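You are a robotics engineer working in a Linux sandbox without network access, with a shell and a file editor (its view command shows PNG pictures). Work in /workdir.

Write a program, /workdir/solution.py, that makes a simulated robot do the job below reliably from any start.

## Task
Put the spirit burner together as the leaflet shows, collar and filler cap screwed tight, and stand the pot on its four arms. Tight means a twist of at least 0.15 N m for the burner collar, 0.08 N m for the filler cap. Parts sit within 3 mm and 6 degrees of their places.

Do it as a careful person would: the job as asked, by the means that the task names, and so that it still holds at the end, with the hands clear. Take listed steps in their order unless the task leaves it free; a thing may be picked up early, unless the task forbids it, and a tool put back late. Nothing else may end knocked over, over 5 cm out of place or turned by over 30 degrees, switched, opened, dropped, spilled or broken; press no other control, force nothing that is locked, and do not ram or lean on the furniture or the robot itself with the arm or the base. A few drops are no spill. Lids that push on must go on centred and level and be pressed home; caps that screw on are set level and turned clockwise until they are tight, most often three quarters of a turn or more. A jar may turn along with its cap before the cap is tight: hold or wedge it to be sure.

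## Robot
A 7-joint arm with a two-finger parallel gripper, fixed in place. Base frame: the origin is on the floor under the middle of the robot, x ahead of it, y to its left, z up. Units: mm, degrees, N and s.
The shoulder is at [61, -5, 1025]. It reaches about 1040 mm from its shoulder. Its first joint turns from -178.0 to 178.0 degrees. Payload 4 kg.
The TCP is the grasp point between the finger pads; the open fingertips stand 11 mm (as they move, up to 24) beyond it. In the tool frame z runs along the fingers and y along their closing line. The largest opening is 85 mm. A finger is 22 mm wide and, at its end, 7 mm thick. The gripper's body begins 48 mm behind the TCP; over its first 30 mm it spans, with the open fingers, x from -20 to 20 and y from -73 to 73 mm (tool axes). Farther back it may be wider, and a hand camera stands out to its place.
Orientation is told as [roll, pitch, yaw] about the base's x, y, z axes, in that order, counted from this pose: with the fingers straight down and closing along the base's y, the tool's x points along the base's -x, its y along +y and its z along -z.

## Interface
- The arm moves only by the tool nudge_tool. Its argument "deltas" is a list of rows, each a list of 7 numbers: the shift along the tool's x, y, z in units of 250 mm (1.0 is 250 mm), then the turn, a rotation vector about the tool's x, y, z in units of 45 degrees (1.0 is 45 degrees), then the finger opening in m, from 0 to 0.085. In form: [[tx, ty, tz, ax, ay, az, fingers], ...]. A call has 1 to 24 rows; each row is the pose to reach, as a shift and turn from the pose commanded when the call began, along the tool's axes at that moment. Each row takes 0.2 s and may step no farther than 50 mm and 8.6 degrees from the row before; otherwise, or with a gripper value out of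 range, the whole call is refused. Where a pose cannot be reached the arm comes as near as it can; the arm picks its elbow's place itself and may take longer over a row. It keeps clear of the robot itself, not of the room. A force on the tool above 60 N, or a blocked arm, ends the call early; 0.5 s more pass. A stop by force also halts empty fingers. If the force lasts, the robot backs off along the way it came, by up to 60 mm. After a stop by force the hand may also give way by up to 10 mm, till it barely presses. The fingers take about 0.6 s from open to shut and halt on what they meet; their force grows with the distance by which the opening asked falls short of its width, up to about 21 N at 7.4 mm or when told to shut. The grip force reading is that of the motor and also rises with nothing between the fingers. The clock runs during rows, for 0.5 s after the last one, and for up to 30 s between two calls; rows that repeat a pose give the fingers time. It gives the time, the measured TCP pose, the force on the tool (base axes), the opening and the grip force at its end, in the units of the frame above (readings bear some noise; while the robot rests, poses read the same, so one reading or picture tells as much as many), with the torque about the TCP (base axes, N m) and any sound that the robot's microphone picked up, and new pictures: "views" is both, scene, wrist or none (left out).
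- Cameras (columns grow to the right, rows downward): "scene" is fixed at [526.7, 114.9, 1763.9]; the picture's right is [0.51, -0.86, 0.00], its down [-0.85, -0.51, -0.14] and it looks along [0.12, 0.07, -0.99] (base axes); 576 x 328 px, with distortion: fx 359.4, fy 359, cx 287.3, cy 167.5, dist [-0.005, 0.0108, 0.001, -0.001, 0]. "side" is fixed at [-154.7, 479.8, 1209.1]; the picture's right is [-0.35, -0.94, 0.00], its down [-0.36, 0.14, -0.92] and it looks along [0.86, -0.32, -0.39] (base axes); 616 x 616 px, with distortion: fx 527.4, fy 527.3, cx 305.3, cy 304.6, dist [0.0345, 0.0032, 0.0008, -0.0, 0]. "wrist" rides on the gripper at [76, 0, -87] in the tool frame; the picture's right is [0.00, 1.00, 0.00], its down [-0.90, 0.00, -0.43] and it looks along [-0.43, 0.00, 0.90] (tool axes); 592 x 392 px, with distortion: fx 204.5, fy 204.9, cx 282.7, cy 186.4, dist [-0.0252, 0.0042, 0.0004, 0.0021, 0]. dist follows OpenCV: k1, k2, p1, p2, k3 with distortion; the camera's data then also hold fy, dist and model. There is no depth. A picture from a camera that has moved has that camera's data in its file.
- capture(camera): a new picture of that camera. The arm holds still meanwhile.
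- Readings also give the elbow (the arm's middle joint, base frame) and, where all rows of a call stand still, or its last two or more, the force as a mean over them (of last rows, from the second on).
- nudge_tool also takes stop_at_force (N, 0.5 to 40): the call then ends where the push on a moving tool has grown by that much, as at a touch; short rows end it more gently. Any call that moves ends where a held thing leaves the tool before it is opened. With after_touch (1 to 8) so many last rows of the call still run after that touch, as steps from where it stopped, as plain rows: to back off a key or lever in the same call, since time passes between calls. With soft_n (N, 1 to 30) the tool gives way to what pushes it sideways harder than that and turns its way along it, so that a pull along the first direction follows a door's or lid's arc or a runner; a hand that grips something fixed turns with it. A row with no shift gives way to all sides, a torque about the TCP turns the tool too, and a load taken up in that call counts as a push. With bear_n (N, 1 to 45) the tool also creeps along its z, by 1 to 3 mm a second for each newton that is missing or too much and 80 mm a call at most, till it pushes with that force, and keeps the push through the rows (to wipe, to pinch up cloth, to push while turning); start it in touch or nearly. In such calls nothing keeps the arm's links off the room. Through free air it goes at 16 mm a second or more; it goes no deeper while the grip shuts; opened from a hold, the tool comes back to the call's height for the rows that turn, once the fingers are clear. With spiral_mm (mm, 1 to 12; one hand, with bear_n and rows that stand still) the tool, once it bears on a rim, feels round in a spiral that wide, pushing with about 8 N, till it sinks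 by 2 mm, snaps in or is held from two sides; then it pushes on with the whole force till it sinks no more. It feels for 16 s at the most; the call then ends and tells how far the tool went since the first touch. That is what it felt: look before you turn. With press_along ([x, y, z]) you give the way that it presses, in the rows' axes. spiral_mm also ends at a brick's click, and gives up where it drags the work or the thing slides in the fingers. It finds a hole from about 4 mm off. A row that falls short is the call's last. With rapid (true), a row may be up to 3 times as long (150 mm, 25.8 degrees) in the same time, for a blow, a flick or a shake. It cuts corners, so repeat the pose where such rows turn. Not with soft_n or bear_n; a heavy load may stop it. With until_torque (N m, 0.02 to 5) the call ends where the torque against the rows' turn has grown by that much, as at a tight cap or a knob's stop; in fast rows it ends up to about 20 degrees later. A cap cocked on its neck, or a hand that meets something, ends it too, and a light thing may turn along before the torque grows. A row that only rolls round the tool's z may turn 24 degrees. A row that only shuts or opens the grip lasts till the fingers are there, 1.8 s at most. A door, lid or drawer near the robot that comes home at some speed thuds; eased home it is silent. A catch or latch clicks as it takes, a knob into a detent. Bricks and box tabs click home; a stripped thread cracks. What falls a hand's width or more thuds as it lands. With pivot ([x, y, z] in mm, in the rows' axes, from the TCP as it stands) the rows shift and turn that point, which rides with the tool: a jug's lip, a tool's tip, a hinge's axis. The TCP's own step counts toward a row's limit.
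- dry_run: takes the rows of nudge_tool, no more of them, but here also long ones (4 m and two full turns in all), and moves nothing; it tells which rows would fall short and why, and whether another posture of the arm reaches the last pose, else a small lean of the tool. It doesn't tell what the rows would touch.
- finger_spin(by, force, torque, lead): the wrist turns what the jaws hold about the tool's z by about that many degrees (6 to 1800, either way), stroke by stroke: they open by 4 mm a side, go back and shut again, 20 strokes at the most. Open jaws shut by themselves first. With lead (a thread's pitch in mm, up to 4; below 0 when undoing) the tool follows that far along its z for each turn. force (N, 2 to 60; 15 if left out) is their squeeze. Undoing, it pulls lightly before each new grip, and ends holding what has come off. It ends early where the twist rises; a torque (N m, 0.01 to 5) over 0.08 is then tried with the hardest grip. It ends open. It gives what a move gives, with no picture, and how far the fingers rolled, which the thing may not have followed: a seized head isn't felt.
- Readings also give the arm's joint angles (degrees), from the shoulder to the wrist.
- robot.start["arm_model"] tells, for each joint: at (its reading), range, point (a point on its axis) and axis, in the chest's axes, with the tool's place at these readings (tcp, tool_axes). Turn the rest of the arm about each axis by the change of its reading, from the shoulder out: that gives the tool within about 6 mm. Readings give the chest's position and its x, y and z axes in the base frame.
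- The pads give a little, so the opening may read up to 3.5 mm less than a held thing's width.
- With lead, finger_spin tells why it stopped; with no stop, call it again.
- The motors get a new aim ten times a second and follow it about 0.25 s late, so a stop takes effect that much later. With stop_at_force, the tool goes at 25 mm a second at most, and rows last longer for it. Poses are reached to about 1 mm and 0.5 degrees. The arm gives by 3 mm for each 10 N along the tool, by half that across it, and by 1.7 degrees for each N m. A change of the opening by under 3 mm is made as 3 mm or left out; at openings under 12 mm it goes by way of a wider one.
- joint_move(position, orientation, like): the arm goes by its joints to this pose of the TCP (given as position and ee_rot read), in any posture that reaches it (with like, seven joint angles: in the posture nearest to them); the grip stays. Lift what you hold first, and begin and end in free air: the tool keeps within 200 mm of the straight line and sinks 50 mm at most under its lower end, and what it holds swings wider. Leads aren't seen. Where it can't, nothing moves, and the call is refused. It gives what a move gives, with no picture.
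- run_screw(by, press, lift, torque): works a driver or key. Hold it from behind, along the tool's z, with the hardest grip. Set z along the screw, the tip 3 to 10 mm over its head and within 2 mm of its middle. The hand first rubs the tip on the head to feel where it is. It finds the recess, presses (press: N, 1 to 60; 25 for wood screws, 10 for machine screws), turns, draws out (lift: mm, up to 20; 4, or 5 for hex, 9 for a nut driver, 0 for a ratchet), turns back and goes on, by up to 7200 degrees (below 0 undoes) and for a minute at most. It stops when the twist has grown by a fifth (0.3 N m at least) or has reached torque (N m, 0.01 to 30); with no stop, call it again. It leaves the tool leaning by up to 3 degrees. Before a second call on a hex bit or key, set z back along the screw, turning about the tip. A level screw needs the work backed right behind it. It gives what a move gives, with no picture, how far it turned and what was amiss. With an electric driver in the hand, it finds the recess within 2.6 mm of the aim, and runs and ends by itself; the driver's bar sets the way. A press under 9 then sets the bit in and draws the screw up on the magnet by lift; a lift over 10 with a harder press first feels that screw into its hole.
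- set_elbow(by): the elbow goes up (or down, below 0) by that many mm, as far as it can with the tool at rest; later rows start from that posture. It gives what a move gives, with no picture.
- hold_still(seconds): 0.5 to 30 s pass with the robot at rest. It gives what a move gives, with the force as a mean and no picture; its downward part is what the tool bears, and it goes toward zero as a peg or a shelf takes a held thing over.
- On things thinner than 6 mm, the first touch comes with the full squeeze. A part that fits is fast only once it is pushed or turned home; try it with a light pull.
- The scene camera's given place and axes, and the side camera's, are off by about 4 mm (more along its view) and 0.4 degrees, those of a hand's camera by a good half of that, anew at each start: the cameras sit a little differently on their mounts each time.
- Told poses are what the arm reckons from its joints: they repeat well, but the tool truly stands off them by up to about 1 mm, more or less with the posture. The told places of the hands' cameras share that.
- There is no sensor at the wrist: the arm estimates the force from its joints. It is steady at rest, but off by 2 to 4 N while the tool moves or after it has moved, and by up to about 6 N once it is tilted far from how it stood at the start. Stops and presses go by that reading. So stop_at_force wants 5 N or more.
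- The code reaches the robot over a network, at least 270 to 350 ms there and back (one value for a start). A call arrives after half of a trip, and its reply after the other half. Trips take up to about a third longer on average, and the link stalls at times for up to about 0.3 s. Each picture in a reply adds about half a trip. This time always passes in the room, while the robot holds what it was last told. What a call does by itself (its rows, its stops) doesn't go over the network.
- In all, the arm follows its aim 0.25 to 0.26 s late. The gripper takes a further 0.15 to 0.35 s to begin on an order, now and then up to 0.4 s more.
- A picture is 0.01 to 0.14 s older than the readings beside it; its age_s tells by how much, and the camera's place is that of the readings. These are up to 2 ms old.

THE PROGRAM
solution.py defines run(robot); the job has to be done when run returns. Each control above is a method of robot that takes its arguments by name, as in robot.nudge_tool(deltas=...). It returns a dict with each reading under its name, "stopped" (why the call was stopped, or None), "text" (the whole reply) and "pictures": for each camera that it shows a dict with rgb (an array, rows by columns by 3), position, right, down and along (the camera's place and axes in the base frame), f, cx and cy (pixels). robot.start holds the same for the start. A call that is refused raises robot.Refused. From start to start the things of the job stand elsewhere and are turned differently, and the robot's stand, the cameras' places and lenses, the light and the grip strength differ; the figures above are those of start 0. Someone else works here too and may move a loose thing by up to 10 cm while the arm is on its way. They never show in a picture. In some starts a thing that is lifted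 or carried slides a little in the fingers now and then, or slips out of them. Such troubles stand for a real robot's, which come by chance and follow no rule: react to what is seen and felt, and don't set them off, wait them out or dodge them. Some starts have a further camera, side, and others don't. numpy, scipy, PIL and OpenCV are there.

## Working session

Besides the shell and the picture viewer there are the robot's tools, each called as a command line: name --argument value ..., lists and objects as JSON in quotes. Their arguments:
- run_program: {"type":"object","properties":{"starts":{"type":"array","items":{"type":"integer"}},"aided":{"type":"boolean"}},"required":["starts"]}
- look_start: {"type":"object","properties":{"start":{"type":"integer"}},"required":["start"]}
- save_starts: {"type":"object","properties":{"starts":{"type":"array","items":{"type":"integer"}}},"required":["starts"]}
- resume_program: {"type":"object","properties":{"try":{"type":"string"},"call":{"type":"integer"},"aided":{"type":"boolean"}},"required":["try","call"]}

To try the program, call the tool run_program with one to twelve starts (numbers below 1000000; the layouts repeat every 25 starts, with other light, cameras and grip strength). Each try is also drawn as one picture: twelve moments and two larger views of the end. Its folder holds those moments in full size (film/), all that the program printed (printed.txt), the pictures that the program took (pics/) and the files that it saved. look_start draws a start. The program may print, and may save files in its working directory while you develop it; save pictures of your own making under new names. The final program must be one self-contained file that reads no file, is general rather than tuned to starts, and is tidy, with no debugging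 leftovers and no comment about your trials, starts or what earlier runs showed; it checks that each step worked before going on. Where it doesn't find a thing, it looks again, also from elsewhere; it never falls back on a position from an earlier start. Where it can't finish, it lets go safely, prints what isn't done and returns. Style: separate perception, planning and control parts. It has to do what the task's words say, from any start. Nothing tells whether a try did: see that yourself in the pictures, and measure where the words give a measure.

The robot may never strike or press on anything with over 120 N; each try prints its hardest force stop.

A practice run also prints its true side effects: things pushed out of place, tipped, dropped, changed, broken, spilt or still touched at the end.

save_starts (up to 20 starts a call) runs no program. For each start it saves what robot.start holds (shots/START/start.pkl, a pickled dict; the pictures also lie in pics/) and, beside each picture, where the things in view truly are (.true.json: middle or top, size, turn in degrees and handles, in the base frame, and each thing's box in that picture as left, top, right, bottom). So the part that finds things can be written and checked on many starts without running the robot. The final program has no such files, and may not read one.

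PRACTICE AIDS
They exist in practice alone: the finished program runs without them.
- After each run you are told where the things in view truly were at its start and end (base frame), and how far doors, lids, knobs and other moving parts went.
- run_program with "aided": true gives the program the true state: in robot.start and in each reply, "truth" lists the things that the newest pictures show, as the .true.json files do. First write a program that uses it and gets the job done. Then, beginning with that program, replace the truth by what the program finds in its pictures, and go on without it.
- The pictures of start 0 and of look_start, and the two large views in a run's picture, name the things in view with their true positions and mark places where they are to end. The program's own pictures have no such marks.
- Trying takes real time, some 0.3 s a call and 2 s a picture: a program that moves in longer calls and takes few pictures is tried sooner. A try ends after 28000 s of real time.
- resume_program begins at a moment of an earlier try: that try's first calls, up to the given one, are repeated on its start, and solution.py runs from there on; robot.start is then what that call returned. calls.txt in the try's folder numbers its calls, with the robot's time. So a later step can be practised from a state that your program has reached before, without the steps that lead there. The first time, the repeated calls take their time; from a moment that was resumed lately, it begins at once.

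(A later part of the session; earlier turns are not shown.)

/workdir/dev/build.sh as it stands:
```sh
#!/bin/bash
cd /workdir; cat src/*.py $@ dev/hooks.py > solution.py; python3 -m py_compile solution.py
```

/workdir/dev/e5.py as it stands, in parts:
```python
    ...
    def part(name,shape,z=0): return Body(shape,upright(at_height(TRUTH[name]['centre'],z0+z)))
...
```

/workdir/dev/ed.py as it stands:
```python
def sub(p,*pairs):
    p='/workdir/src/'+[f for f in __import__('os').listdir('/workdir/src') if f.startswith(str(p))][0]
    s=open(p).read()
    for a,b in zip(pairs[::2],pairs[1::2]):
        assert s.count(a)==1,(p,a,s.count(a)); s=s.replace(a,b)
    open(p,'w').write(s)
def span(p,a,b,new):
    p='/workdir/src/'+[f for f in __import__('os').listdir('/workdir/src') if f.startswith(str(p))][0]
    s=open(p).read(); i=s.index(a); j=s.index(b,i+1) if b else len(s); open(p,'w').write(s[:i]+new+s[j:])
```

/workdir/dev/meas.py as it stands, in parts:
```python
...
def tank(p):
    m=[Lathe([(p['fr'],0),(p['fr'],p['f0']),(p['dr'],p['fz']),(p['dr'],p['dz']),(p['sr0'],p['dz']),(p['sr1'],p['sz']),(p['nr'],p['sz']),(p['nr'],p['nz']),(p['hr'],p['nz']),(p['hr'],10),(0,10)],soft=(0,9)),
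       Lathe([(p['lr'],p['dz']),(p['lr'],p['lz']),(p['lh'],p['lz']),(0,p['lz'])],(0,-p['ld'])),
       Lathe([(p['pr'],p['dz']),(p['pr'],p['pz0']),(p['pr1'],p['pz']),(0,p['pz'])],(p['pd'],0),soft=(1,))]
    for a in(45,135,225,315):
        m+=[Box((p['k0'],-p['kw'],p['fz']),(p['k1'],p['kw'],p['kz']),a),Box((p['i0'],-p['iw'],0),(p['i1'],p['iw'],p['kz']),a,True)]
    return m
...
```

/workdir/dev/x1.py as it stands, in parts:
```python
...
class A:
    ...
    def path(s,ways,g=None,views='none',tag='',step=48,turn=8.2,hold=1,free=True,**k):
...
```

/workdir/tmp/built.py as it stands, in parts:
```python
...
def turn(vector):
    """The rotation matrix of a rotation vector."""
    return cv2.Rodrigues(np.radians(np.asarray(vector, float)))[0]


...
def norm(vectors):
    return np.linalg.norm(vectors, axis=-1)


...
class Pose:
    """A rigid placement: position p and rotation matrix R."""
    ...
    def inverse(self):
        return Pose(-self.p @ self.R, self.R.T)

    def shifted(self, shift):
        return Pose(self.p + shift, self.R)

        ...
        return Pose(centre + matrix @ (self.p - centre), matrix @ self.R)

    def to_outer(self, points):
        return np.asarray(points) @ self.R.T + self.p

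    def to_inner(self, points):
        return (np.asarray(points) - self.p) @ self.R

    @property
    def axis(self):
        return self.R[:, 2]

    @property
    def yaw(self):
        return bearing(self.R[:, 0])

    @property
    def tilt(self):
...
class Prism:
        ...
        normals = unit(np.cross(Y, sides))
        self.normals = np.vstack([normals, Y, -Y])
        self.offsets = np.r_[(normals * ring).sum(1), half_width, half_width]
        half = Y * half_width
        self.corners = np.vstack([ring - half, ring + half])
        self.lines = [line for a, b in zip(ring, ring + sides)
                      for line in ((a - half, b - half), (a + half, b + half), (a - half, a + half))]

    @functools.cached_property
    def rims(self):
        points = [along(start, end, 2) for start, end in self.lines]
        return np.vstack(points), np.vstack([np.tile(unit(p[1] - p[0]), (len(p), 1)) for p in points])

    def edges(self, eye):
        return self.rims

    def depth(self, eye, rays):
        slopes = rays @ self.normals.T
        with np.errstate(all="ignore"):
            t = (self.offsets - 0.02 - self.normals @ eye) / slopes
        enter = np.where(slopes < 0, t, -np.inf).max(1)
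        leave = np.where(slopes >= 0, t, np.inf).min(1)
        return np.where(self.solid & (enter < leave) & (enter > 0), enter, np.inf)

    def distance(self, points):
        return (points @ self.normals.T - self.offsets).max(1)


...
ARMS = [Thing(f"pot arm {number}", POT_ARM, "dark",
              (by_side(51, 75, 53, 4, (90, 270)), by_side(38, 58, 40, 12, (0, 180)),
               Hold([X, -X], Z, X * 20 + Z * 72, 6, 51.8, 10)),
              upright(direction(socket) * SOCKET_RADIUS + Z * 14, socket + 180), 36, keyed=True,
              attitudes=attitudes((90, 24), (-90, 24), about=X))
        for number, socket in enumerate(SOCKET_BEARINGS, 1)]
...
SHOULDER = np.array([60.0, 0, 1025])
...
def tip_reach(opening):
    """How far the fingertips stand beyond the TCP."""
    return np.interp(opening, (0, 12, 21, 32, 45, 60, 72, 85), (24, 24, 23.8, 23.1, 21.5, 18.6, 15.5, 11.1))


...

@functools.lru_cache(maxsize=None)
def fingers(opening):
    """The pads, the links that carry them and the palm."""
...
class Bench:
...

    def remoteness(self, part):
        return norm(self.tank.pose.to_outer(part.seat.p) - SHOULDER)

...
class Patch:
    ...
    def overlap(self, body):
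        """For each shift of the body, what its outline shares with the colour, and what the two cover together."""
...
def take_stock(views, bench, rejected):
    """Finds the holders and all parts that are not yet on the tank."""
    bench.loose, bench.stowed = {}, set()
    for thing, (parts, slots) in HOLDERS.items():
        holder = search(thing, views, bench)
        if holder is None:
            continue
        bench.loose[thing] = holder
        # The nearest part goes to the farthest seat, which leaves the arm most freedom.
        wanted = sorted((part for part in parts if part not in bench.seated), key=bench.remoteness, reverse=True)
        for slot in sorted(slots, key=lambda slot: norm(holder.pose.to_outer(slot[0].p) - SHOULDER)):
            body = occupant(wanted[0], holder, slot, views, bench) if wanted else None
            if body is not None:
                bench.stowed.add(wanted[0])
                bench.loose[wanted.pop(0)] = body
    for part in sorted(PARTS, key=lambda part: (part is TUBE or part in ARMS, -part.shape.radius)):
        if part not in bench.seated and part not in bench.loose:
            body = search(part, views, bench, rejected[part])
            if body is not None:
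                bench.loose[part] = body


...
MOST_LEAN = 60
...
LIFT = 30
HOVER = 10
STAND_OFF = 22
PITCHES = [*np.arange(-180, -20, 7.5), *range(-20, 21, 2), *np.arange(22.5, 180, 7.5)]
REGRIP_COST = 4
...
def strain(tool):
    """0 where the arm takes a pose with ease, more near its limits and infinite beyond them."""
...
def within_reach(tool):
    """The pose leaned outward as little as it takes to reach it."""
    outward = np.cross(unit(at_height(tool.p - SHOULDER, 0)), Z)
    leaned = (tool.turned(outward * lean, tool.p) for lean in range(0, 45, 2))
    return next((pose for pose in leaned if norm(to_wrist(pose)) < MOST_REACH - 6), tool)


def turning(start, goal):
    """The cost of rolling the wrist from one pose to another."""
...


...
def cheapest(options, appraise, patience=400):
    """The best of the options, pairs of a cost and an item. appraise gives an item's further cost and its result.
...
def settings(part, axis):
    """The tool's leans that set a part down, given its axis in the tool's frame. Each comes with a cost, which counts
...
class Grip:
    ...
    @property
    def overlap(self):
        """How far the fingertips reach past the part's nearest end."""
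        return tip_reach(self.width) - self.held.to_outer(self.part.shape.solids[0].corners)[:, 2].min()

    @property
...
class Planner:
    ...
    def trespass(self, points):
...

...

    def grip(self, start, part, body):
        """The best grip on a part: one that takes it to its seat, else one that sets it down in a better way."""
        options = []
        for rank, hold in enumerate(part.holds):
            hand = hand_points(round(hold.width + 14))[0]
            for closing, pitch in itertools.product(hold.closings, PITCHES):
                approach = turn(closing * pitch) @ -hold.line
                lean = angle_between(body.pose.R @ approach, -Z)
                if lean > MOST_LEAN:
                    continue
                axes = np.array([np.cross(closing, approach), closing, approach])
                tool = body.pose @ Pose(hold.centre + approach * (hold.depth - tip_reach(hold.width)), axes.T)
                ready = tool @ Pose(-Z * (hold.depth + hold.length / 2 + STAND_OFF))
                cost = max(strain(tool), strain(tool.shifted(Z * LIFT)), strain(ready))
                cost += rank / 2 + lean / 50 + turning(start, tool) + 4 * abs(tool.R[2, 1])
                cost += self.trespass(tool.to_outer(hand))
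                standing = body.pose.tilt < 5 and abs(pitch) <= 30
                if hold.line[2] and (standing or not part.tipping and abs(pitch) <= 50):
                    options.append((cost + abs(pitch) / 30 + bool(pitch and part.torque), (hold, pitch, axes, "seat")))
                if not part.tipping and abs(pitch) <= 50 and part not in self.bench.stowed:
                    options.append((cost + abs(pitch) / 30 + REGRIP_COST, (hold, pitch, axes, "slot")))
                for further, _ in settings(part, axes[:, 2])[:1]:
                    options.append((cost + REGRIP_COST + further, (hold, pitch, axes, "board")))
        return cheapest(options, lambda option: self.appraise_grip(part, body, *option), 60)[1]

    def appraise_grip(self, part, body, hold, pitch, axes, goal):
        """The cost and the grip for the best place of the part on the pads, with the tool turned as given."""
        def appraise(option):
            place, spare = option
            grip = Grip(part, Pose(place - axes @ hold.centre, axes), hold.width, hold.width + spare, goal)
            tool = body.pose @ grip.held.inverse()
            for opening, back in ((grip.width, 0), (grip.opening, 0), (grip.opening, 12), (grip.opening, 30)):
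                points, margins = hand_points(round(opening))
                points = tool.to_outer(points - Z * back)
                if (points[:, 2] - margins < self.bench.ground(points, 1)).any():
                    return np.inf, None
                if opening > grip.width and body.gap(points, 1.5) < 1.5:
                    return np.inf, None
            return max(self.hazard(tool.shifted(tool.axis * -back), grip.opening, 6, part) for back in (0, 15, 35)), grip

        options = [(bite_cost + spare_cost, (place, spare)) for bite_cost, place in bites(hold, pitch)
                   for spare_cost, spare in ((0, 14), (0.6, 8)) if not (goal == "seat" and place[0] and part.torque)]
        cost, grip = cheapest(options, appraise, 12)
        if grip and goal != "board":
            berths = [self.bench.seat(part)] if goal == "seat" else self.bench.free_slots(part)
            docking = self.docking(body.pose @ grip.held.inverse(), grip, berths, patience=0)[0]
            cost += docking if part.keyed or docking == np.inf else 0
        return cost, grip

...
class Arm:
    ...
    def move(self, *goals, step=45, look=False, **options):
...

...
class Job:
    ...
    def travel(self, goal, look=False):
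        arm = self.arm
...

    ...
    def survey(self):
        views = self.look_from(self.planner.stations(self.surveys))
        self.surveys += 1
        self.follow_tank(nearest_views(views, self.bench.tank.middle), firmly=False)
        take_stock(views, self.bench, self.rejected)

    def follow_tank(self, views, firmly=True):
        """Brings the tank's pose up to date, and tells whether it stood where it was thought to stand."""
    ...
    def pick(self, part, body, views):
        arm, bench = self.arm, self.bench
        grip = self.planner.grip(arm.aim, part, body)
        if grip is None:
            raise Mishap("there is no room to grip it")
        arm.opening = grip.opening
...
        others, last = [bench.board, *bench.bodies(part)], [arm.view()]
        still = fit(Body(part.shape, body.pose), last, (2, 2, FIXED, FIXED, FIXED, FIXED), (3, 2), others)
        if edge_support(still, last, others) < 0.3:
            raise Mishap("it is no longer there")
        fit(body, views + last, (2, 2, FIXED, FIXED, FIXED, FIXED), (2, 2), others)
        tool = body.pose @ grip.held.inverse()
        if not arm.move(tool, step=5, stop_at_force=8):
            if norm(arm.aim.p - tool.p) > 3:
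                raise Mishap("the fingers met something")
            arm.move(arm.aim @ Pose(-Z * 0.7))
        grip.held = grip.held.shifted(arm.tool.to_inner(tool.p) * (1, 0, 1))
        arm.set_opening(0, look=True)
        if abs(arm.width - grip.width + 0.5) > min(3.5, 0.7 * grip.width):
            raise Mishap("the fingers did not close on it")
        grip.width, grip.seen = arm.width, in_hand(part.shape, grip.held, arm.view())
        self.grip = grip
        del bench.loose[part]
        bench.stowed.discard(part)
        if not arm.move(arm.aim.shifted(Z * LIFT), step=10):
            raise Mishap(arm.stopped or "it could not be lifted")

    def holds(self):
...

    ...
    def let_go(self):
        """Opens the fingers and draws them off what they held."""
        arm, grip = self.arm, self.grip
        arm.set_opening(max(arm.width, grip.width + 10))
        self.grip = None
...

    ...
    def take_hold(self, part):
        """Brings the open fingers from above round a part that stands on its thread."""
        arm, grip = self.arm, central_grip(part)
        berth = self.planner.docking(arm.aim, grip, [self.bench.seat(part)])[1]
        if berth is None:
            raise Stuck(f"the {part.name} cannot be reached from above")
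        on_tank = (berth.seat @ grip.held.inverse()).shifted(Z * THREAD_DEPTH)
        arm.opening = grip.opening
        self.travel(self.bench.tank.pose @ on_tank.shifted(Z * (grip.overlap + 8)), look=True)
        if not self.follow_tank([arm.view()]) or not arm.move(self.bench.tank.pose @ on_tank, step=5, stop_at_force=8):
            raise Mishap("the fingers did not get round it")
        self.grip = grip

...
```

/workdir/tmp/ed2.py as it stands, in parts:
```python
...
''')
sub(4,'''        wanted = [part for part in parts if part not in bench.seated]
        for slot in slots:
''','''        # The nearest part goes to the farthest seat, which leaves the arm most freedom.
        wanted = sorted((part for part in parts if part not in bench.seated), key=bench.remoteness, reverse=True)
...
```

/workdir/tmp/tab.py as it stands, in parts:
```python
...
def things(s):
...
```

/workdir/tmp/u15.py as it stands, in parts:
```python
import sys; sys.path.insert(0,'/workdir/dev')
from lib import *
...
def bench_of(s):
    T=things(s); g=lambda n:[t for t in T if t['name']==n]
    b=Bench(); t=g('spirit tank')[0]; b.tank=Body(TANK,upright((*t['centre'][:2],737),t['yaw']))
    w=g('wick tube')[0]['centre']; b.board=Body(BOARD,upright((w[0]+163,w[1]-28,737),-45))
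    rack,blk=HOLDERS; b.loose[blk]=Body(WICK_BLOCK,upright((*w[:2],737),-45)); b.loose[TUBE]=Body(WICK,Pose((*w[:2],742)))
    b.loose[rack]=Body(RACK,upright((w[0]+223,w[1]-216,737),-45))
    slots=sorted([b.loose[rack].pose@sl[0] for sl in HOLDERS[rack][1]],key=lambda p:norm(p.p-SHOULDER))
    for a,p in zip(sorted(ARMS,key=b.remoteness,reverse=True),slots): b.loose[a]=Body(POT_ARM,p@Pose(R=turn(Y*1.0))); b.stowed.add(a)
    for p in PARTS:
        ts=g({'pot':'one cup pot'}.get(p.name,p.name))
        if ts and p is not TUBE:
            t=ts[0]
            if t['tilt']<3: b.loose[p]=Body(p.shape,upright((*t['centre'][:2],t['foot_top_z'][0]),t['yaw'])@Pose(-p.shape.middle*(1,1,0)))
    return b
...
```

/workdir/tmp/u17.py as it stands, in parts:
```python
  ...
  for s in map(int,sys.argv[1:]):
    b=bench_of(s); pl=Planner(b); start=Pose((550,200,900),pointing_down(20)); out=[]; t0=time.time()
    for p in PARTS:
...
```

```bash
cd /workdir && cat > tmp/ed7.py <<'EOF'
import sys; sys.path.insert(0,'/workdir/dev')
from ed import *
span(5,'    def grip(self, start, part, body):','    def appraise_grip','''    def allot_arms(self):
        """The arms are all alike: shares them out among the free sockets so that the robot is strained least."""
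        bench = self.bench
        parts = [part for part in ARMS if part in bench.loose]
        racked = [bench.loose[part] for part in parts if part in bench.stowed]

        @functools.cache
        def effort(part, body):
            ends = body.pose, bench.tank.pose @ part.seat
            costs = [abs(pitch) / 30 + sum(strain((end @ tool).shifted(Z * LIFT)) for end in ends)
                     for _, pitch, tool in approaches(part) if abs(pitch) <= 20]
            return np.minimum(sorted(costs)[:8], 10).mean() if body in racked else 0

        order = min(itertools.permutations(bench.loose[part] for part in parts), key=lambda bodies: sum(map(effort, parts, bodies)))
        bench.loose.update(zip(parts, order))
        bench.stowed = bench.stowed - set(ARMS) | {part for part in parts if bench.loose[part] in racked}

    def grip(self, start, part, body):
        """The best grip on a part: one that takes it to its seat, else one that sets it down in a better way."""
        options = []
        for hold, pitch, on_part in approaches(part):
            tool, axes = body.pose @ on_part, on_part.R.T
            lean = 180 - tool.tilt
            if lean > MOST_LEAN:
                continue
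            cost = max(strain(tool), strain(tool.shifted(Z * LIFT))) + part.holds.index(hold) / 2 + lean / 50
            cost += turning(start, tool) + 4 * abs(tool.R[2, 1])
            cost += self.trespass(tool.to_outer(hand_points(round(hold.width + 14))[0]))
            standing = body.pose.tilt < 5 and abs(pitch) <= 30
            slender = not part.tipping and abs(pitch) <= 50
            if hold.line[2] and (standing or slender):
                options.append((cost + abs(pitch) / 30 + bool(pitch and part.torque), (hold, pitch, axes, "seat")))
            if slender and part not in self.bench.stowed:
                options.append((cost + abs(pitch) / 30 + REGRIP_COST, (hold, pitch, axes, "slot")))
            for further, _ in settings(part, axes[:, 2])[:1]:
                options.append((cost + REGRIP_COST + further, (hold, pitch, axes, "board")))
        return cheapest(options, lambda option: self.appraise_grip(part, body, *option), 60)[1]

''')
sub(5,'''@functools.lru_cache(maxsize=None)
def bites(''','''@functools.cache
def approaches(part):
    """The ways to come at a part: each a hold, the tool's pitch against its line and the tool's pose on the part."""
    found = []
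    for hold in part.holds:
        for closing, pitch in itertools.product(hold.closings, PITCHES):
            way = turn(closing * pitch) @ -hold.line
            axes = np.transpose([np.cross(closing, way), closing, way])
            found.append((hold, pitch, Pose(hold.centre + way * (hold.depth - tip_reach(hold.width)), axes)))
    return found


@functools.cache
def bites(''','''@functools.lru_cache(maxsize=None)
def hand_points''','''@functools.cache
def hand_points''')
sub(2,'@functools.lru_cache(maxsize=None)','@functools.cache')
span(4,'    def remoteness','    @property\n    def level','')
sub(4,'''        # The nearest part goes to the farthest seat, which leaves the arm most freedom.
        wanted = sorted((part for part in parts if part not in bench.seated), key=bench.remoteness, reverse=True)
        for slot in sorted(slots, key=lambda slot: norm(holder.pose.to_outer(slot[0].p) - SHOULDER)):
''','''        wanted = [part for part in parts if part not in bench.seated]
        for slot in slots:
''')
sub(8,'''        take_stock(views, self.bench, self.rejected)
''','''        take_stock(views, self.bench, self.rejected)
        self.planner.allot_arms()
''','self.travel(body.pose @ grip.held.inverse() @ Pose(-Z * (grip.overlap + STAND_OFF)), look=True)',
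'self.travel(within_reach(body.pose @ grip.held.inverse() @ grip.stand_off), look=True)',
'arm.move(arm.aim @ Pose(-Z * (grip.overlap + STAND_OFF)), step=10)','arm.move(within_reach(arm.aim @ grip.stand_off), step=10)',
'''        self.travel(self.bench.tank.pose @ on_tank.shifted(Z * (grip.overlap + 8)), look=True)
''','''        self.travel(within_reach(self.bench.tank.pose @ on_tank @ grip.stand_off), look=True)
''')
sub(5,'''    def overlap(self):
        """How far the fingertips reach past the part's nearest end."""
        return tip_reach(self.width) - self.held.to_outer(self.part.shape.solids[0].corners)[:, 2].min()
''','''    def stand_off(self):
        """The tool's step back that takes the fingertips well clear of the part."""
        return Pose(Z * (self.held.to_outer(self.part.shape.solids[0].corners)[:, 2].min() - tip_reach(self.width) - 22))
''','STAND_OFF = 22\n','')
EOF
python3 tmp/ed7.py; cd tmp; sed -i 's/sorted(ARMS,key=b.remoteness,reverse=True)/ARMS/' u15.py; sed -i 's/    for p in PARTS:\n        if p in b.loose: start/XX/; s/out=\[\]; t0=time.time()/out=[]; t0=time.time(); pl.allot_arms(); out.append(f"{time.time()-t0:.1f}s")/' u17.py; python3 --version; (python3 u17.py 0 1 2 3 4 5 6 7 8 9 10 11 12 > a.txt & python3 u17.py 13 14 15 16 17 18 19 20 21 22 23 24 > b.txt; wait); cat a.txt b.txt | sed -E 's/\|(crown|r cap|uffer|guard| seal| tube)[^|]*//g'
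```

```text
Python 3.13.15
0 0.5s|arm 1 w52 p12 L713 c0.5|pot w55 p16 L709 c0.0 18s
1 0.7s|arm 4 w4 p0 L594 c1.5 14s
2 0.7s|arm 1 w4 p0 L603 c1.7|pot w55 p22 L696 c0.0 15s
3 0.7s|arm 1 w52 p0 L664 c0.3 13s
4 0.7s|arm 4 w4 p0 L612 c1.7 13s
5 0.7s|arm 1 w4 p0 L645 c1.7|pot w55 p20 L672 c1.6 13s
6 0.7s|arm 1 w4 p0 L666 c1.8 13s
7 0.7s
8 0.7s 15s
9 0.7s
10 0.7s|arm 1 w4 p0 L666 c1.8 12s
11 0.6s
12 0.6s|arm 4 w4 p8 L703 c1.8 13s
13 0.7s|arm 1 w4 p0 L690 c1.7|pot w55 p16 L709 c0.1 16s
14 0.6s|arm 1 w52 p0 L705 c0.3 13s
15 0.7s|pot w55 p12 L709 c0.4 15s
16 0.7s
17 0.7s|arm 1 w4 p0 L690 c1.7 12s
18 0.4s|arm 1 w52 p16 L728 c1.3|arm 2 w52 p8 L719 c0.5|pot w55 p20 L707 c0.0 18s
19 0.7s|arm 4 w4 p6 L676 c1.7 15s
20 0.7s|arm 1 w52 p0 L705 c0.3|pot w55 p22 L711 c0.4 13s
21 0.7s|arm 1 w4 p0 L674 c1.6|pot w55 p14 L696 c0.2 15s
22 0.6s|pot w55 p22 board t0|pot w55 p8 L731 c2.2 16s
23 0.7s
24 0.6s|arm 1 w52 p0 L612 c0.3 13s
```

```bash
cd /workdir && dev/build.sh
```

```text
(no output)
```

run_program --starts '[102,107,109,111,114,115,116,120,121,118,122,113]' --aided true

```text
start 102: the program ran to its end; ended at 791 s after 231 calls; force stops 0; side effects: none; picture: runs/018_start102/film.png
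truly, at the start (base frame, mm): spirit tank middle [543.0, 208.0, 761.0], turned -48.0 degrees; wick tube middle [396.0, 247.0, 767.0], turned -45.0 degrees; fibre seal middle [306.0, 337.0, 739.0], turned -29.0 degrees; flame crown middle [482.0, 330.0, 743.0], turned -144.0 degrees; wind guard middle [457.0, 447.0, 756.0], turned -87.0 degrees; copper snuffer middle [562.0, 390.0, 757.0], turned 141.0 degrees; pot arm middle [593.0, 87.0, 779.0], turned -135.0 degrees; pot arm middle [620.0, 60.0, 779.0], turned -135.0 degrees; pot arm middle [647.0, 33.0, 779.0], turned -135.0 degrees; pot arm middle [674.0, 6.0, 779.0], turned -135.0 degrees; one cup pot middle [781.0, 198.0, 778.0], turned -53.0 degrees; burner collar middle [315.0, 261.0, 746.0], turned -31.0 degrees; filler cap middle [646.0, 126.0, 747.0], turned 21.0 degrees; small tea glass middle [251.0, 400.0, 764.0], turned -45.0 degrees; small tea glass middle [315.0, 463.0, 764.0], turned -45.0 degrees; carrier stem middle [385.0, 527.0, 820.0], turned -45.0 degrees
truly, at the end (base frame, mm): spirit tank middle [543.0, 207.0, 761.0], turned -49.0 degrees; wick tube middle [543.0, 208.0, 776.0], turned -64.0 degrees; fibre seal middle [544.0, 208.0, 787.0], turned -50.0 degrees; flame crown middle [543.0, 208.0, 799.0], turned -145.0 degrees; wind guard middle [543.0, 208.0, 788.0], turned -113.0 degrees; copper snuffer middle [572.0, 175.0, 789.0], turned 166.0 degrees; pot arm middle [546.0, 252.0, 788.0], turned 86.0 degrees; pot arm middle [540.0, 163.0, 788.0], turned -94.0 degrees; pot arm middle [498.0, 211.0, 788.0], turned 176.0 degrees; pot arm middle [588.0, 205.0, 788.0], turned -4.0 degrees; one cup pot middle [567.0, 181.0, 866.0], turned -48.0 degrees; burner collar middle [543.0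, 207.0, 784.0], turned -65.0 degrees; filler cap middle [511.0, 179.0, 779.0], turned 94.0 degrees; burner leaflet middle [782.0, 469.0, 858.0], turned -37.0 degrees; grey work board middle [559.0, 219.0, 731.0], turned -45.0 degrees; wick block middle [396.0, 247.0, 747.0], turned -45.0 degrees

start 107: the program ran to its end; ended at 936 s after 269 calls; force stops 0; side effects: none; picture: runs/018_start107/film.png
truly, at the start (base frame, mm): spirit tank middle [584.0, 344.0, 761.0], turned 40.0 degrees; wick tube middle [396.0, 318.0, 767.0], turned -45.0 degrees; fibre seal middle [350.0, 407.0, 739.0], turned 54.0 degrees; flame crown middle [506.0, 460.0, 743.0], turned -149.0 degrees; wind guard middle [436.0, 477.0, 756.0], turned -132.0 degrees; copper snuffer middle [637.0, 192.0, 757.0], turned -70.0 degrees; pot arm middle [593.0, 158.0, 779.0], turned -135.0 degrees; pot arm middle [620.0, 131.0, 779.0], turned -135.0 degrees; pot arm middle [647.0, 104.0, 779.0], turned -135.0 degrees; pot arm middle [674.0, 77.0, 779.0], turned -135.0 degrees; one cup pot middle [754.0, 248.0, 778.0], turned -62.0 degrees; burner collar middle [314.0, 445.0, 741.0], turned 127.0 degrees; filler cap middle [569.0, 519.0, 735.0], turned -3.0 degrees; wick block middle [396.0, 318.0, 747.0], turned -45.0 degrees; arm rack middle [619.0, 103.0, 749.0], turned -45.0 degrees; grey work board middle [559.0, 290.0, 731.0], turned -45.0 degrees
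truly, at the end (base frame, mm): spirit tank middle [583.0, 342.0, 761.0], turned 37.0 degrees; wick tube middle [583.0, 343.0, 776.0], turned -53.0 degrees; fibre seal middle [584.0, 343.0, 787.0], turned 31.0 degrees; flame crown middle [584.0, 343.0, 799.0], turned -165.0 degrees; wind guard middle [583.0, 342.0, 788.0], turned -141.0 degrees; copper snuffer middle [618.0, 368.0, 789.0], turned -73.0 degrees; pot arm middle [589.0, 387.0, 788.0], turned 82.0 degrees; pot arm middle [628.0, 336.0, 788.0], turned -8.0 degrees; pot arm middle [577.0, 298.0, 788.0], turned -98.0 degrees; pot arm middle [539.0, 349.0, 788.0], turned 172.0 degrees; one cup pot middle [611.0, 364.0, 866.0], turned 37.0 degrees; burner collar middle [583.0, 342.0, 784.0], turned 108.0 degrees; filler cap middle [609.0, 308.0, 779.0], turned 32.0 degrees; grey work board middle [559.0, 290.0, 731.0], turned -45.0 degrees; burner leaflet middle [792.0, 529.0, 858.0], turned -56.0 degrees; arm rack middle [617.0, 102.0, 749.0], turned -46.0 degrees

start 109: the program ran to its end; ended at 1248 s after 364 calls; force stops 0; side effects: none; picture: runs/018_start109/film.png
truly, at the start (base frame, mm): spirit tank middle [541.0, 343.0, 761.0], turned -45.0 degrees; wick tube middle [361.0, 354.0, 767.0], turned -45.0 degrees; fibre seal middle [424.0, 243.0, 739.0], turned 169.0 degrees; flame crown middle [574.0, 511.0, 731.0], turned -105.0 degrees; wind guard middle [444.0, 585.0, 756.0], turned 48.0 degrees; copper snuffer middle [410.0, 402.0, 757.0], turned -71.0 degrees; pot arm middle [558.0, 193.0, 779.0], turned -135.0 degrees; pot arm middle [585.0, 166.0, 779.0], turned -135.0 degrees; pot arm middle [612.0, 139.0, 779.0], turned -135.0 degrees; pot arm middle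 [639.0, 113.0, 779.0], turned -135.0 degrees; one cup pot middle [704.0, 284.0, 778.0], turned 51.0 degrees; burner collar middle [422.0, 455.0, 746.0], turned -160.0 degrees; filler cap middle [537.0, 541.0, 735.0], turned 62.0 degrees; wick block middle [361.0, 354.0, 747.0], turned -45.0 degrees; grey work board middle [523.0, 325.0, 731.0], turned -45.0 degrees; arm rack middle [583.0, 138.0, 749.0], turned -45.0 degrees
truly, at the end (base frame, mm): spirit tank middle [527.0, 325.0, 761.0], turned -45.0 degrees; wick tube middle [526.0, 325.0, 776.0], turned -68.0 degrees; fibre seal middle [527.0, 325.0, 787.0], turned 166.0 degrees; flame crown middle [525.0, 324.0, 799.0], turned -165.0 degrees; wind guard middle [526.0, 325.0, 788.0], turned 59.0 degrees; copper snuffer middle [557.0, 294.0, 789.0], turned -84.0 degrees; pot arm middle [527.0, 370.0, 788.0], turned 90.0 degrees; pot arm middle [610.0, 90.0, 753.0], turned -134.0 degrees; pot arm middle [534.0, 174.0, 753.0], turned -134.0 degrees; pot arm middle [572.0, 325.0, 788.0], turned 0.0 degrees; one cup pot middle [704.0, 284.0, 778.0], turned 51.0 degrees; burner collar middle [527.0, 325.0, 784.0], turned 176.0 degrees; filler cap middle [496.0, 295.0, 779.0], turned 128.0 degrees; arm rack middle [569.0, 144.0, 749.0], turned -44.0 degrees; grey work board middle [524.0, 325.0, 731.0], turned -45.0 degrees; linen tray middle [905.0, 116.0, 745.0], turned -45.0 degrees

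start 111: the program ran to its end; ended at 826 s after 246 calls; force stops 0; side effects: none; picture: runs/018_start111/film.png
truly, at the start (base frame, mm): spirit tank middle [541.0, 343.0, 761.0], turned -45.0 degrees; wick tube middle [361.0, 354.0, 767.0], turned -45.0 degrees; fibre seal middle [345.0, 296.0, 739.0], turned -77.0 degrees; flame crown middle [409.0, 395.0, 743.0], turned -118.0 degrees; wind guard middle [450.0, 548.0, 756.0], turned 19.0 degrees; copper snuffer middle [496.0, 466.0, 757.0], turned -125.0 degrees; pot arm middle [558.0, 193.0, 779.0], turned -135.0 degrees; pot arm middle [585.0, 166.0, 779.0], turned -135.0 degrees; pot arm middle [612.0, 139.0, 779.0], turned -135.0 degrees; pot arm middle [639.0, 113.0, 779.0], turned -135.0 degrees; one cup pot middle [692.0, 278.0, 778.0], turned -122.0 degrees; burner collar middle [277.0, 479.0, 740.0], turned -105.0 degrees; filler cap middle [651.0, 433.0, 735.0], turned 100.0 degrees; arm rack middle [583.0, 138.0, 749.0], turned -45.0 degrees
truly, at the end (base frame, mm): spirit tank middle [541.0, 343.0, 761.0], turned -45.0 degrees; wick tube middle [541.0, 343.0, 776.0], turned -60.0 degrees; fibre seal middle [540.0, 343.0, 787.0], turned -101.0 degrees; flame crown middle [541.0, 343.0, 799.0], turned -129.0 degrees; wind guard middle [542.0, 344.0, 788.0], turned 3.0 degrees; copper snuffer middle [572.0, 313.0, 789.0], turned -139.0 degrees; pot arm middle [542.0, 388.0, 788.0], turned 90.0 degrees; pot arm middle [541.0, 298.0, 788.0], turned -90.0 degrees; pot arm middle [496.0, 344.0, 788.0], turned 180.0 degrees; pot arm middle [586.0, 343.0, 788.0], turned 0.0 degrees; one cup pot middle [567.0, 319.0, 866.0], turned -45.0 degrees; burner collar middle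 [541.0, 343.0, 784.0], turned -120.0 degrees; filler cap middle [511.0, 313.0, 779.0], turned 79.0 degrees; arm rack middle [583.0, 137.0, 749.0], turned -45.0 degrees; grey work board middle [523.0, 325.0, 731.0], turned -45.0 degrees; wick block middle [361.0, 353.0, 747.0], turned -45.0 degrees

start 114: the program ran to its end; ended at 844 s after 246 calls; force stops 0; side effects: none; picture: runs/018_start114/film.png
truly, at the start (base frame, mm): spirit tank middle [612.0, 343.0, 761.0], turned -45.0 degrees; wick tube middle [431.0, 354.0, 767.0], turned -45.0 degrees; fibre seal middle [488.0, 290.0, 739.0], turned -28.0 degrees; flame crown middle [634.0, 515.0, 737.0], turned 148.0 degrees; wind guard middle [507.0, 579.0, 756.0], turned -105.0 degrees; copper snuffer middle [455.0, 403.0, 757.0], turned 13.0 degrees; pot arm middle [629.0, 193.0, 779.0], turned -135.0 degrees; pot arm middle [656.0, 166.0, 779.0], turned -135.0 degrees; pot arm middle [682.0, 139.0, 779.0], turned -135.0 degrees; pot arm middle [709.0, 113.0, 779.0], turned -135.0 degrees; one cup pot middle [760.0, 265.0, 778.0], turned 23.0 degrees; burner collar middle [465.0, 502.0, 746.0], turned 123.0 degrees; filler cap middle [559.0, 455.0, 747.0], turned 149.0 degrees; wick block middle [431.0, 354.0, 747.0], turned -45.0 degrees; arm rack middle [654.0, 138.0, 749.0], turned -45.0 degrees; grey work board middle [594.0, 325.0, 731.0], turned -45.0 degrees
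truly, at the end (base frame, mm): spirit tank middle [605.0, 344.0, 761.0], turned -44.0 degrees; wick tube middle [605.0, 344.0, 776.0], turned -46.0 degrees; fibre seal middle [605.0, 343.0, 787.0], turned -36.0 degrees; flame crown middle [605.0, 344.0, 799.0], turned 156.0 degrees; wind guard middle [605.0, 344.0, 788.0], turned -95.0 degrees; copper snuffer middle [636.0, 313.0, 789.0], turned -122.0 degrees; pot arm middle [605.0, 389.0, 788.0], turned 91.0 degrees; pot arm middle [605.0, 299.0, 788.0], turned -89.0 degrees; pot arm middle [560.0, 342.0, 788.0], turned -179.0 degrees; pot arm middle [650.0, 344.0, 788.0], turned 1.0 degrees; one cup pot middle [631.0, 319.0, 866.0], turned -44.0 degrees; burner collar middle [605.0, 344.0, 784.0], turned 119.0 degrees; filler cap middle [575.0, 313.0, 779.0], turned -171.0 degrees; grey work board middle [594.0, 325.0, 731.0], turned -45.0 degrees; wick block middle [431.0, 353.0, 747.0], turned -45.0 degrees; burner leaflet middle [805.0, 574.0, 858.0], turned -44.0 degrees

start 115: the program ran to its end; ended at 780 s after 230 calls; force stops 0; side effects: none; picture: runs/018_start115/film.png
truly, at the start (base frame, mm): spirit tank middle [559.0, 317.0, 761.0], turned 133.0 degrees; wick tube middle [396.0, 318.0, 767.0], turned -45.0 degrees; fibre seal middle [440.0, 209.0, 739.0], turned 123.0 degrees; flame crown middle [443.0, 370.0, 743.0], turned -45.0 degrees; wind guard middle [440.0, 457.0, 756.0], turned 109.0 degrees; copper snuffer middle [547.0, 501.0, 757.0], turned -87.0 degrees; pot arm middle [593.0, 158.0, 779.0], turned -135.0 degrees; pot arm middle [620.0, 131.0, 779.0], turned -135.0 degrees; pot arm middle [647.0, 104.0, 779.0], turned -135.0 degrees; pot arm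 middle [674.0, 77.0, 779.0], turned -135.0 degrees; one cup pot middle [770.0, 221.0, 778.0], turned -57.0 degrees; burner collar middle [320.0, 332.0, 746.0], turned -134.0 degrees; filler cap middle [438.0, 284.0, 747.0], turned -35.0 degrees; arm rack middle [619.0, 103.0, 749.0], turned -45.0 degrees; dry tag middle [833.0, -112.0, 767.0], turned 45.0 degrees; clean tag middle [861.0, -140.0, 767.0], turned 45.0 degrees
truly, at the end (base frame, mm): spirit tank middle [560.0, 317.0, 761.0], turned 133.0 degrees; wick tube middle [560.0, 318.0, 776.0], turned -62.0 degrees; fibre seal middle [560.0, 317.0, 787.0], turned 127.0 degrees; flame crown middle [560.0, 318.0, 799.0], turned -53.0 degrees; wind guard middle [560.0, 318.0, 788.0], turned 135.0 degrees; copper snuffer middle [531.0, 349.0, 789.0], turned 164.0 degrees; pot arm middle [562.0, 362.0, 788.0], turned 88.0 degrees; pot arm middle [605.0, 315.0, 788.0], turned -2.0 degrees; pot arm middle [559.0, 272.0, 788.0], turned -92.0 degrees; pot arm middle [515.0, 319.0, 788.0], turned 178.0 degrees; one cup pot middle [536.0, 343.0, 866.0], turned 133.0 degrees; burner collar middle [560.0, 317.0, 784.0], turned -158.0 degrees; filler cap middle [592.0, 346.0, 779.0], turned 103.0 degrees; wick block middle [396.0, 318.0, 747.0], turned -45.0 degrees; grey work board middle [559.0, 290.0, 731.0], turned -45.0 degrees; small tea glass middle [251.0, 470.0, 764.0], turned -45.0 degrees

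start 116: the program ran to its end; ended at 801 s after 234 calls; force stops 0; side effects: none; picture: runs/018_start116/film.png
truly, at the start (base frame, mm): spirit tank middle [473.0, 295.0, 761.0], turned 44.0 degrees; wick tube middle [325.0, 318.0, 767.0], turned -45.0 degrees; fibre seal middle [347.0, 402.0, 739.0], turned 39.0 degrees; flame crown middle [373.0, 370.0, 743.0], turned -45.0 degrees; wind guard middle [395.0, 465.0, 756.0], turned -12.0 degrees; copper snuffer middle [576.0, 204.0, 757.0], turned 129.0 degrees; pot arm middle [523.0, 158.0, 779.0], turned -135.0 degrees; pot arm middle [550.0, 131.0, 779.0], turned -135.0 degrees; pot arm middle [576.0, 104.0, 779.0], turned -135.0 degrees; pot arm middle [603.0, 77.0, 779.0], turned -135.0 degrees; one cup pot middle [675.0, 208.0, 778.0], turned -37.0 degrees; burner collar middle [288.0, 359.0, 746.0], turned -104.0 degrees; filler cap middle [680.0, 332.0, 735.0], turned -176.0 degrees; arm rack middle [548.0, 103.0, 749.0], turned -45.0 degrees; dry tag middle [762.0, -112.0, 767.0], turned 45.0 degrees; grey work board middle [488.0, 290.0, 731.0], turned -45.0 degrees
truly, at the end (base frame, mm): spirit tank middle [473.0, 295.0, 761.0], turned 44.0 degrees; wick tube middle [473.0, 295.0, 776.0], turned -62.0 degrees; fibre seal middle [473.0, 295.0, 787.0], turned 13.0 degrees; flame crown middle [473.0, 295.0, 799.0], turned -65.0 degrees; wind guard middle [473.0, 296.0, 788.0], turned -7.0 degrees; copper snuffer middle [504.0, 326.0, 789.0], turned 156.0 degrees; pot arm middle [474.0, 340.0, 788.0], turned 89.0 degrees; pot arm middle [518.0, 294.0, 788.0], turned -1.0 degrees; pot arm middle [472.0, 250.0, 788.0], turned -91.0 degrees; pot arm middle [428.0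, 296.0, 788.0], turned 179.0 degrees; one cup pot middle [498.0, 320.0, 866.0], turned 43.0 degrees; burner collar middle [473.0, 295.0, 784.0], turned -133.0 degrees; filler cap middle [503.0, 264.0, 779.0], turned -138.0 degrees; wick block middle [325.0, 318.0, 747.0], turned -45.0 degrees; carrier stem middle [315.0, 598.0, 820.0], turned -45.0 degrees; grey work board middle [488.0, 290.0, 731.0], turned -45.0 degrees

start 120: the program ran to its end; ended at 659 s after 216 calls; force stops 0; side effects: none; picture: runs/018_start120/film.png
truly, at the start (base frame, mm): spirit tank middle [612.0, 343.0, 761.0], turned -45.0 degrees; wick tube middle [431.0, 354.0, 767.0], turned -45.0 degrees; fibre seal middle [461.0, 498.0, 739.0], turned 25.0 degrees; flame crown middle [484.0, 380.0, 743.0], turned -19.0 degrees; wind guard middle [465.0, 286.0, 756.0], turned -39.0 degrees; copper snuffer middle [562.0, 465.0, 757.0], turned -140.0 degrees; pot arm middle [629.0, 193.0, 779.0], turned -135.0 degrees; pot arm middle [656.0, 166.0, 779.0], turned -135.0 degrees; pot arm middle [682.0, 139.0, 779.0], turned -135.0 degrees; pot arm middle [709.0, 113.0, 779.0], turned -135.0 degrees; one cup pot middle [786.0, 271.0, 778.0], turned -173.0 degrees; burner collar middle [537.0, 177.0, 746.0], turned 8.0 degrees; filler cap middle [718.0, 482.0, 735.0], turned 145.0 degrees; wick block middle [431.0, 354.0, 747.0], turned -45.0 degrees; small tea glass middle [286.0, 506.0, 764.0], turned -45.0 degrees; small tea glass middle [350.0, 569.0, 764.0], turned -45.0 degrees
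truly, at the end (base frame, mm): spirit tank middle [612.0, 343.0, 761.0], turned -45.0 degrees; wick tube middle [612.0, 344.0, 776.0], turned -60.0 degrees; fibre seal middle [612.0, 344.0, 787.0], turned 7.0 degrees; flame crown middle [612.0, 343.0, 799.0], turned -37.0 degrees; wind guard middle [465.0, 286.0, 756.0], turned -39.0 degrees; copper snuffer middle [562.0, 465.0, 757.0], turned -140.0 degrees; pot arm middle [629.0, 193.0, 779.0], turned -135.0 degrees; pot arm middle [656.0, 167.0, 779.0], turned -135.0 degrees; pot arm middle [683.0, 140.0, 779.0], turned -135.0 degrees; pot arm middle [710.0, 113.0, 779.0], turned -135.0 degrees; one cup pot middle [786.0, 271.0, 778.0], turned -173.0 degrees; burner collar middle [612.0, 343.0, 784.0], turned 15.0 degrees; filler cap middle [435.0, 483.0, 747.0], turned 59.0 degrees; carrier stem middle [421.0, 633.0, 820.0], turned -45.0 degrees; small tea glass middle [350.0, 569.0, 764.0], turned -45.0 degrees; wick block middle [431.0, 353.0, 747.0], turned -45.0 degrees

start 121: the program ran to its end; ended at 786 s after 229 calls; force stops 0; side effects: none; picture: runs/018_start121/film.png
truly, at the start (base frame, mm): spirit tank middle [576.0, 308.0, 761.0], turned -45.0 degrees; wick tube middle [396.0, 318.0, 767.0], turned -45.0 degrees; fibre seal middle [431.0, 470.0, 739.0], turned -96.0 degrees; flame crown middle [508.0, 214.0, 743.0], turned 68.0 degrees; wind guard middle [484.0, 561.0, 756.0], turned -159.0 degrees; copper snuffer middle [642.0, 448.0, 745.0], turned 167.0 degrees; pot arm middle [593.0, 158.0, 779.0], turned -135.0 degrees; pot arm middle [620.0, 131.0, 779.0], turned -135.0 degrees; pot arm middle [647.0, 104.0, 779.0], turned -135.0 degrees; pot arm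 middle [674.0, 77.0, 779.0], turned -135.0 degrees; one cup pot middle [748.0, 238.0, 778.0], turned -124.0 degrees; burner collar middle [539.0, 498.0, 746.0], turned -16.0 degrees; filler cap middle [443.0, 385.0, 747.0], turned -135.0 degrees; arm rack middle [619.0, 103.0, 749.0], turned -45.0 degrees; dry tag middle [833.0, -112.0, 767.0], turned 45.0 degrees; grey work board middle [559.0, 290.0, 731.0], turned -45.0 degrees
truly, at the end (base frame, mm): spirit tank middle [576.0, 307.0, 761.0], turned -45.0 degrees; wick tube middle [576.0, 308.0, 776.0], turned -60.0 degrees; fibre seal middle [576.0, 307.0, 787.0], turned -116.0 degrees; flame crown middle [576.0, 307.0, 799.0], turned 84.0 degrees; wind guard middle [576.0, 308.0, 788.0], turned -176.0 degrees; copper snuffer middle [606.0, 277.0, 789.0], turned -103.0 degrees; pot arm middle [576.0, 352.0, 788.0], turned 90.0 degrees; pot arm middle [576.0, 262.0, 788.0], turned -90.0 degrees; pot arm middle [531.0, 308.0, 788.0], turned 180.0 degrees; pot arm middle [621.0, 308.0, 788.0], turned 0.0 degrees; one cup pot middle [602.0, 283.0, 866.0], turned -45.0 degrees; burner collar middle [576.0, 307.0, 784.0], turned -90.0 degrees; filler cap middle [546.0, 277.0, 779.0], turned -153.0 degrees; arm rack middle [617.0, 102.0, 749.0], turned -45.0 degrees; grey work board middle [559.0, 290.0, 731.0], turned -45.0 degrees; wick block middle [396.0, 318.0, 747.0], turned -45.0 degrees

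start 118: the program ran to its end; ended at 1035 s after 304 calls; force stops 0; side effects: none; picture: runs/018_start118/film.png
truly, at the start (base frame, mm): spirit tank middle [682.0, 343.0, 761.0], turned -45.0 degrees; wick tube middle [502.0, 354.0, 767.0], turned -45.0 degrees; fibre seal middle [460.0, 520.0, 727.0], turned -86.0 degrees; flame crown middle [549.0, 405.0, 743.0], turned -45.0 degrees; wind guard middle [536.0, 488.0, 756.0], turned -143.0 degrees; copper snuffer middle [785.0, 410.0, 757.0], turned 168.0 degrees; pot arm middle [699.0, 193.0, 779.0], turned -135.0 degrees; pot arm middle [726.0, 166.0, 779.0], turned -135.0 degrees; pot arm middle [753.0, 139.0, 779.0], turned -135.0 degrees; pot arm middle [780.0, 113.0, 779.0], turned -135.0 degrees; one cup pot middle [852.0, 244.0, 778.0], turned -37.0 degrees; burner collar middle [401.0, 459.0, 741.0], turned 11.0 degrees; filler cap middle [577.0, 286.0, 747.0], turned -3.0 degrees; wick block middle [502.0, 354.0, 747.0], turned -45.0 degrees; arm rack middle [725.0, 138.0, 749.0], turned -45.0 degrees
truly, at the end (base frame, mm): spirit tank middle [682.0, 343.0, 761.0], turned -45.0 degrees; wick tube middle [683.0, 343.0, 776.0], turned -60.0 degrees; fibre seal middle [683.0, 343.0, 787.0], turned -102.0 degrees; flame crown middle [682.0, 343.0, 799.0], turned -54.0 degrees; wind guard middle [682.0, 343.0, 788.0], turned -167.0 degrees; copper snuffer middle [713.0, 313.0, 789.0], turned 95.0 degrees; pot arm middle [683.0, 388.0, 788.0], turned 90.0 degrees; pot arm middle [637.0, 343.0, 788.0], turned 180.0 degrees; pot arm middle [682.0, 298.0, 788.0], turned -90.0 degrees; pot arm middle [727.0, 343.0, 788.0], turned 0.0 degrees; one cup pot middle [707.0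, 318.0, 866.0], turned -46.0 degrees; burner collar middle [682.0, 343.0, 784.0], turned 0.0 degrees; filler cap middle [652.0, 313.0, 779.0], turned 168.0 degrees; grey work board middle [665.0, 325.0, 731.0], turned -45.0 degrees; wick block middle [502.0, 354.0, 747.0], turned -45.0 degrees; burner leaflet middle [912.0, 548.0, 858.0], turned -37.0 degrees

start 122: the program ran to its end; ended at 971 s after 321 calls; force stops 0; side effects: none; picture: runs/018_start122/film.png
truly, at the start (base frame, mm): spirit tank middle [605.0, 416.0, 761.0], turned 40.0 degrees; wick tube middle [396.0, 389.0, 767.0], turned -45.0 degrees; fibre seal middle [455.0, 484.0, 739.0], turned -54.0 degrees; flame crown middle [528.0, 298.0, 743.0], turned -162.0 degrees; wind guard middle [433.0, 322.0, 756.0], turned 116.0 degrees; copper snuffer middle [605.0, 596.0, 735.0], turned 3.0 degrees; pot arm middle [593.0, 229.0, 779.0], turned -135.0 degrees; pot arm middle [620.0, 202.0, 779.0], turned -135.0 degrees; pot arm middle [647.0, 175.0, 779.0], turned -135.0 degrees; pot arm middle [674.0, 148.0, 779.0], turned -135.0 degrees; one cup pot middle [763.0, 300.0, 778.0], turned -139.0 degrees; burner collar middle [353.0, 564.0, 740.0], turned -60.0 degrees; filler cap middle [532.0, 525.0, 747.0], turned 111.0 degrees; small tea glass middle [251.0, 541.0, 764.0], turned -45.0 degrees; small tea glass middle [191.0, 601.0, 764.0], turned -45.0 degrees; small tea glass middle [315.0, 605.0, 764.0], turned -45.0 degrees
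truly, at the end (base frame, mm): spirit tank middle [605.0, 417.0, 761.0], turned 39.0 degrees; wick tube middle [605.0, 417.0, 776.0], turned -51.0 degrees; fibre seal middle [605.0, 417.0, 787.0], turned -68.0 degrees; flame crown middle [605.0, 417.0, 799.0], turned -159.0 degrees; wind guard middle [605.0, 417.0, 788.0], turned 117.0 degrees; copper snuffer middle [490.0, 539.0, 747.0], turned -21.0 degrees; pot arm middle [594.0, 229.0, 779.0], turned -135.0 degrees; pot arm middle [621.0, 202.0, 779.0], turned -135.0 degrees; pot arm middle [647.0, 175.0, 779.0], turned -135.0 degrees; pot arm middle [674.0, 148.0, 779.0], turned -135.0 degrees; one cup pot middle [763.0, 300.0, 778.0], turned -139.0 degrees; burner collar middle [605.0, 417.0, 784.0], turned -58.0 degrees; filler cap middle [632.0, 383.0, 779.0], turned 131.0 degrees; carrier stem middle [385.0, 668.0, 820.0], turned -45.0 degrees; wick block middle [396.0, 389.0, 747.0], turned -45.0 degrees; small tea glass middle [315.0, 605.0, 764.0], turned -45.0 degrees

start 113: the program ran to its end; ended at 527 s after 187 calls; force stops 0; side effects: none; picture: runs/018_start113/film.png
truly, at the start (base frame, mm): spirit tank middle [612.0, 272.0, 761.0], turned -45.0 degrees; wick tube middle [431.0, 283.0, 767.0], turned -45.0 degrees; fibre seal middle [371.0, 432.0, 727.0], turned -50.0 degrees; flame crown middle [466.0, 315.0, 743.0], turned -156.0 degrees; wind guard middle [508.0, 490.0, 756.0], turned -49.0 degrees; copper snuffer middle [777.0, 334.0, 735.0], turned 129.0 degrees; pot arm middle [629.0, 122.0, 779.0], turned -135.0 degrees; pot arm middle [656.0, 96.0, 779.0], turned -135.0 degrees; pot arm middle [682.0, 69.0, 779.0], turned -135.0 degrees; pot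 arm middle [709.0, 42.0, 779.0], turned -135.0 degrees; one cup pot middle [799.0, 178.0, 778.0], turned -113.0 degrees; burner collar middle [302.0, 376.0, 740.0], turned -129.0 degrees; filler cap middle [534.0, 421.0, 747.0], turned 142.0 degrees; arm rack middle [654.0, 67.0, 749.0], turned -45.0 degrees; wick block middle [431.0, 283.0, 747.0], turned -45.0 degrees; grey work board middle [594.0, 255.0, 731.0], turned -45.0 degrees
truly, at the end (base frame, mm): spirit tank middle [612.0, 272.0, 761.0], turned -45.0 degrees; wick tube middle [612.0, 273.0, 776.0], turned -60.0 degrees; fibre seal middle [612.0, 272.0, 787.0], turned -67.0 degrees; flame crown middle [466.0, 315.0, 743.0], turned -156.0 degrees; wind guard middle [508.0, 490.0, 756.0], turned -49.0 degrees; copper snuffer middle [777.0, 334.0, 735.0], turned 129.0 degrees; pot arm middle [629.0, 123.0, 779.0], turned -135.0 degrees; pot arm middle [656.0, 96.0, 779.0], turned -135.0 degrees; pot arm middle [683.0, 69.0, 779.0], turned -135.0 degrees; pot arm middle [710.0, 42.0, 779.0], turned -135.0 degrees; one cup pot middle [799.0, 178.0, 778.0], turned -113.0 degrees; burner collar middle [364.0, 343.0, 752.0], turned -121.0 degrees; filler cap middle [534.0, 421.0, 747.0], turned 142.0 degrees; wick block middle [431.0, 283.0, 747.0], turned -45.0 degrees; small tea glass middle [286.0, 435.0, 764.0], turned -45.0 degrees; small tea glass middle [350.0, 499.0, 764.0], turned -45.0 degrees
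```

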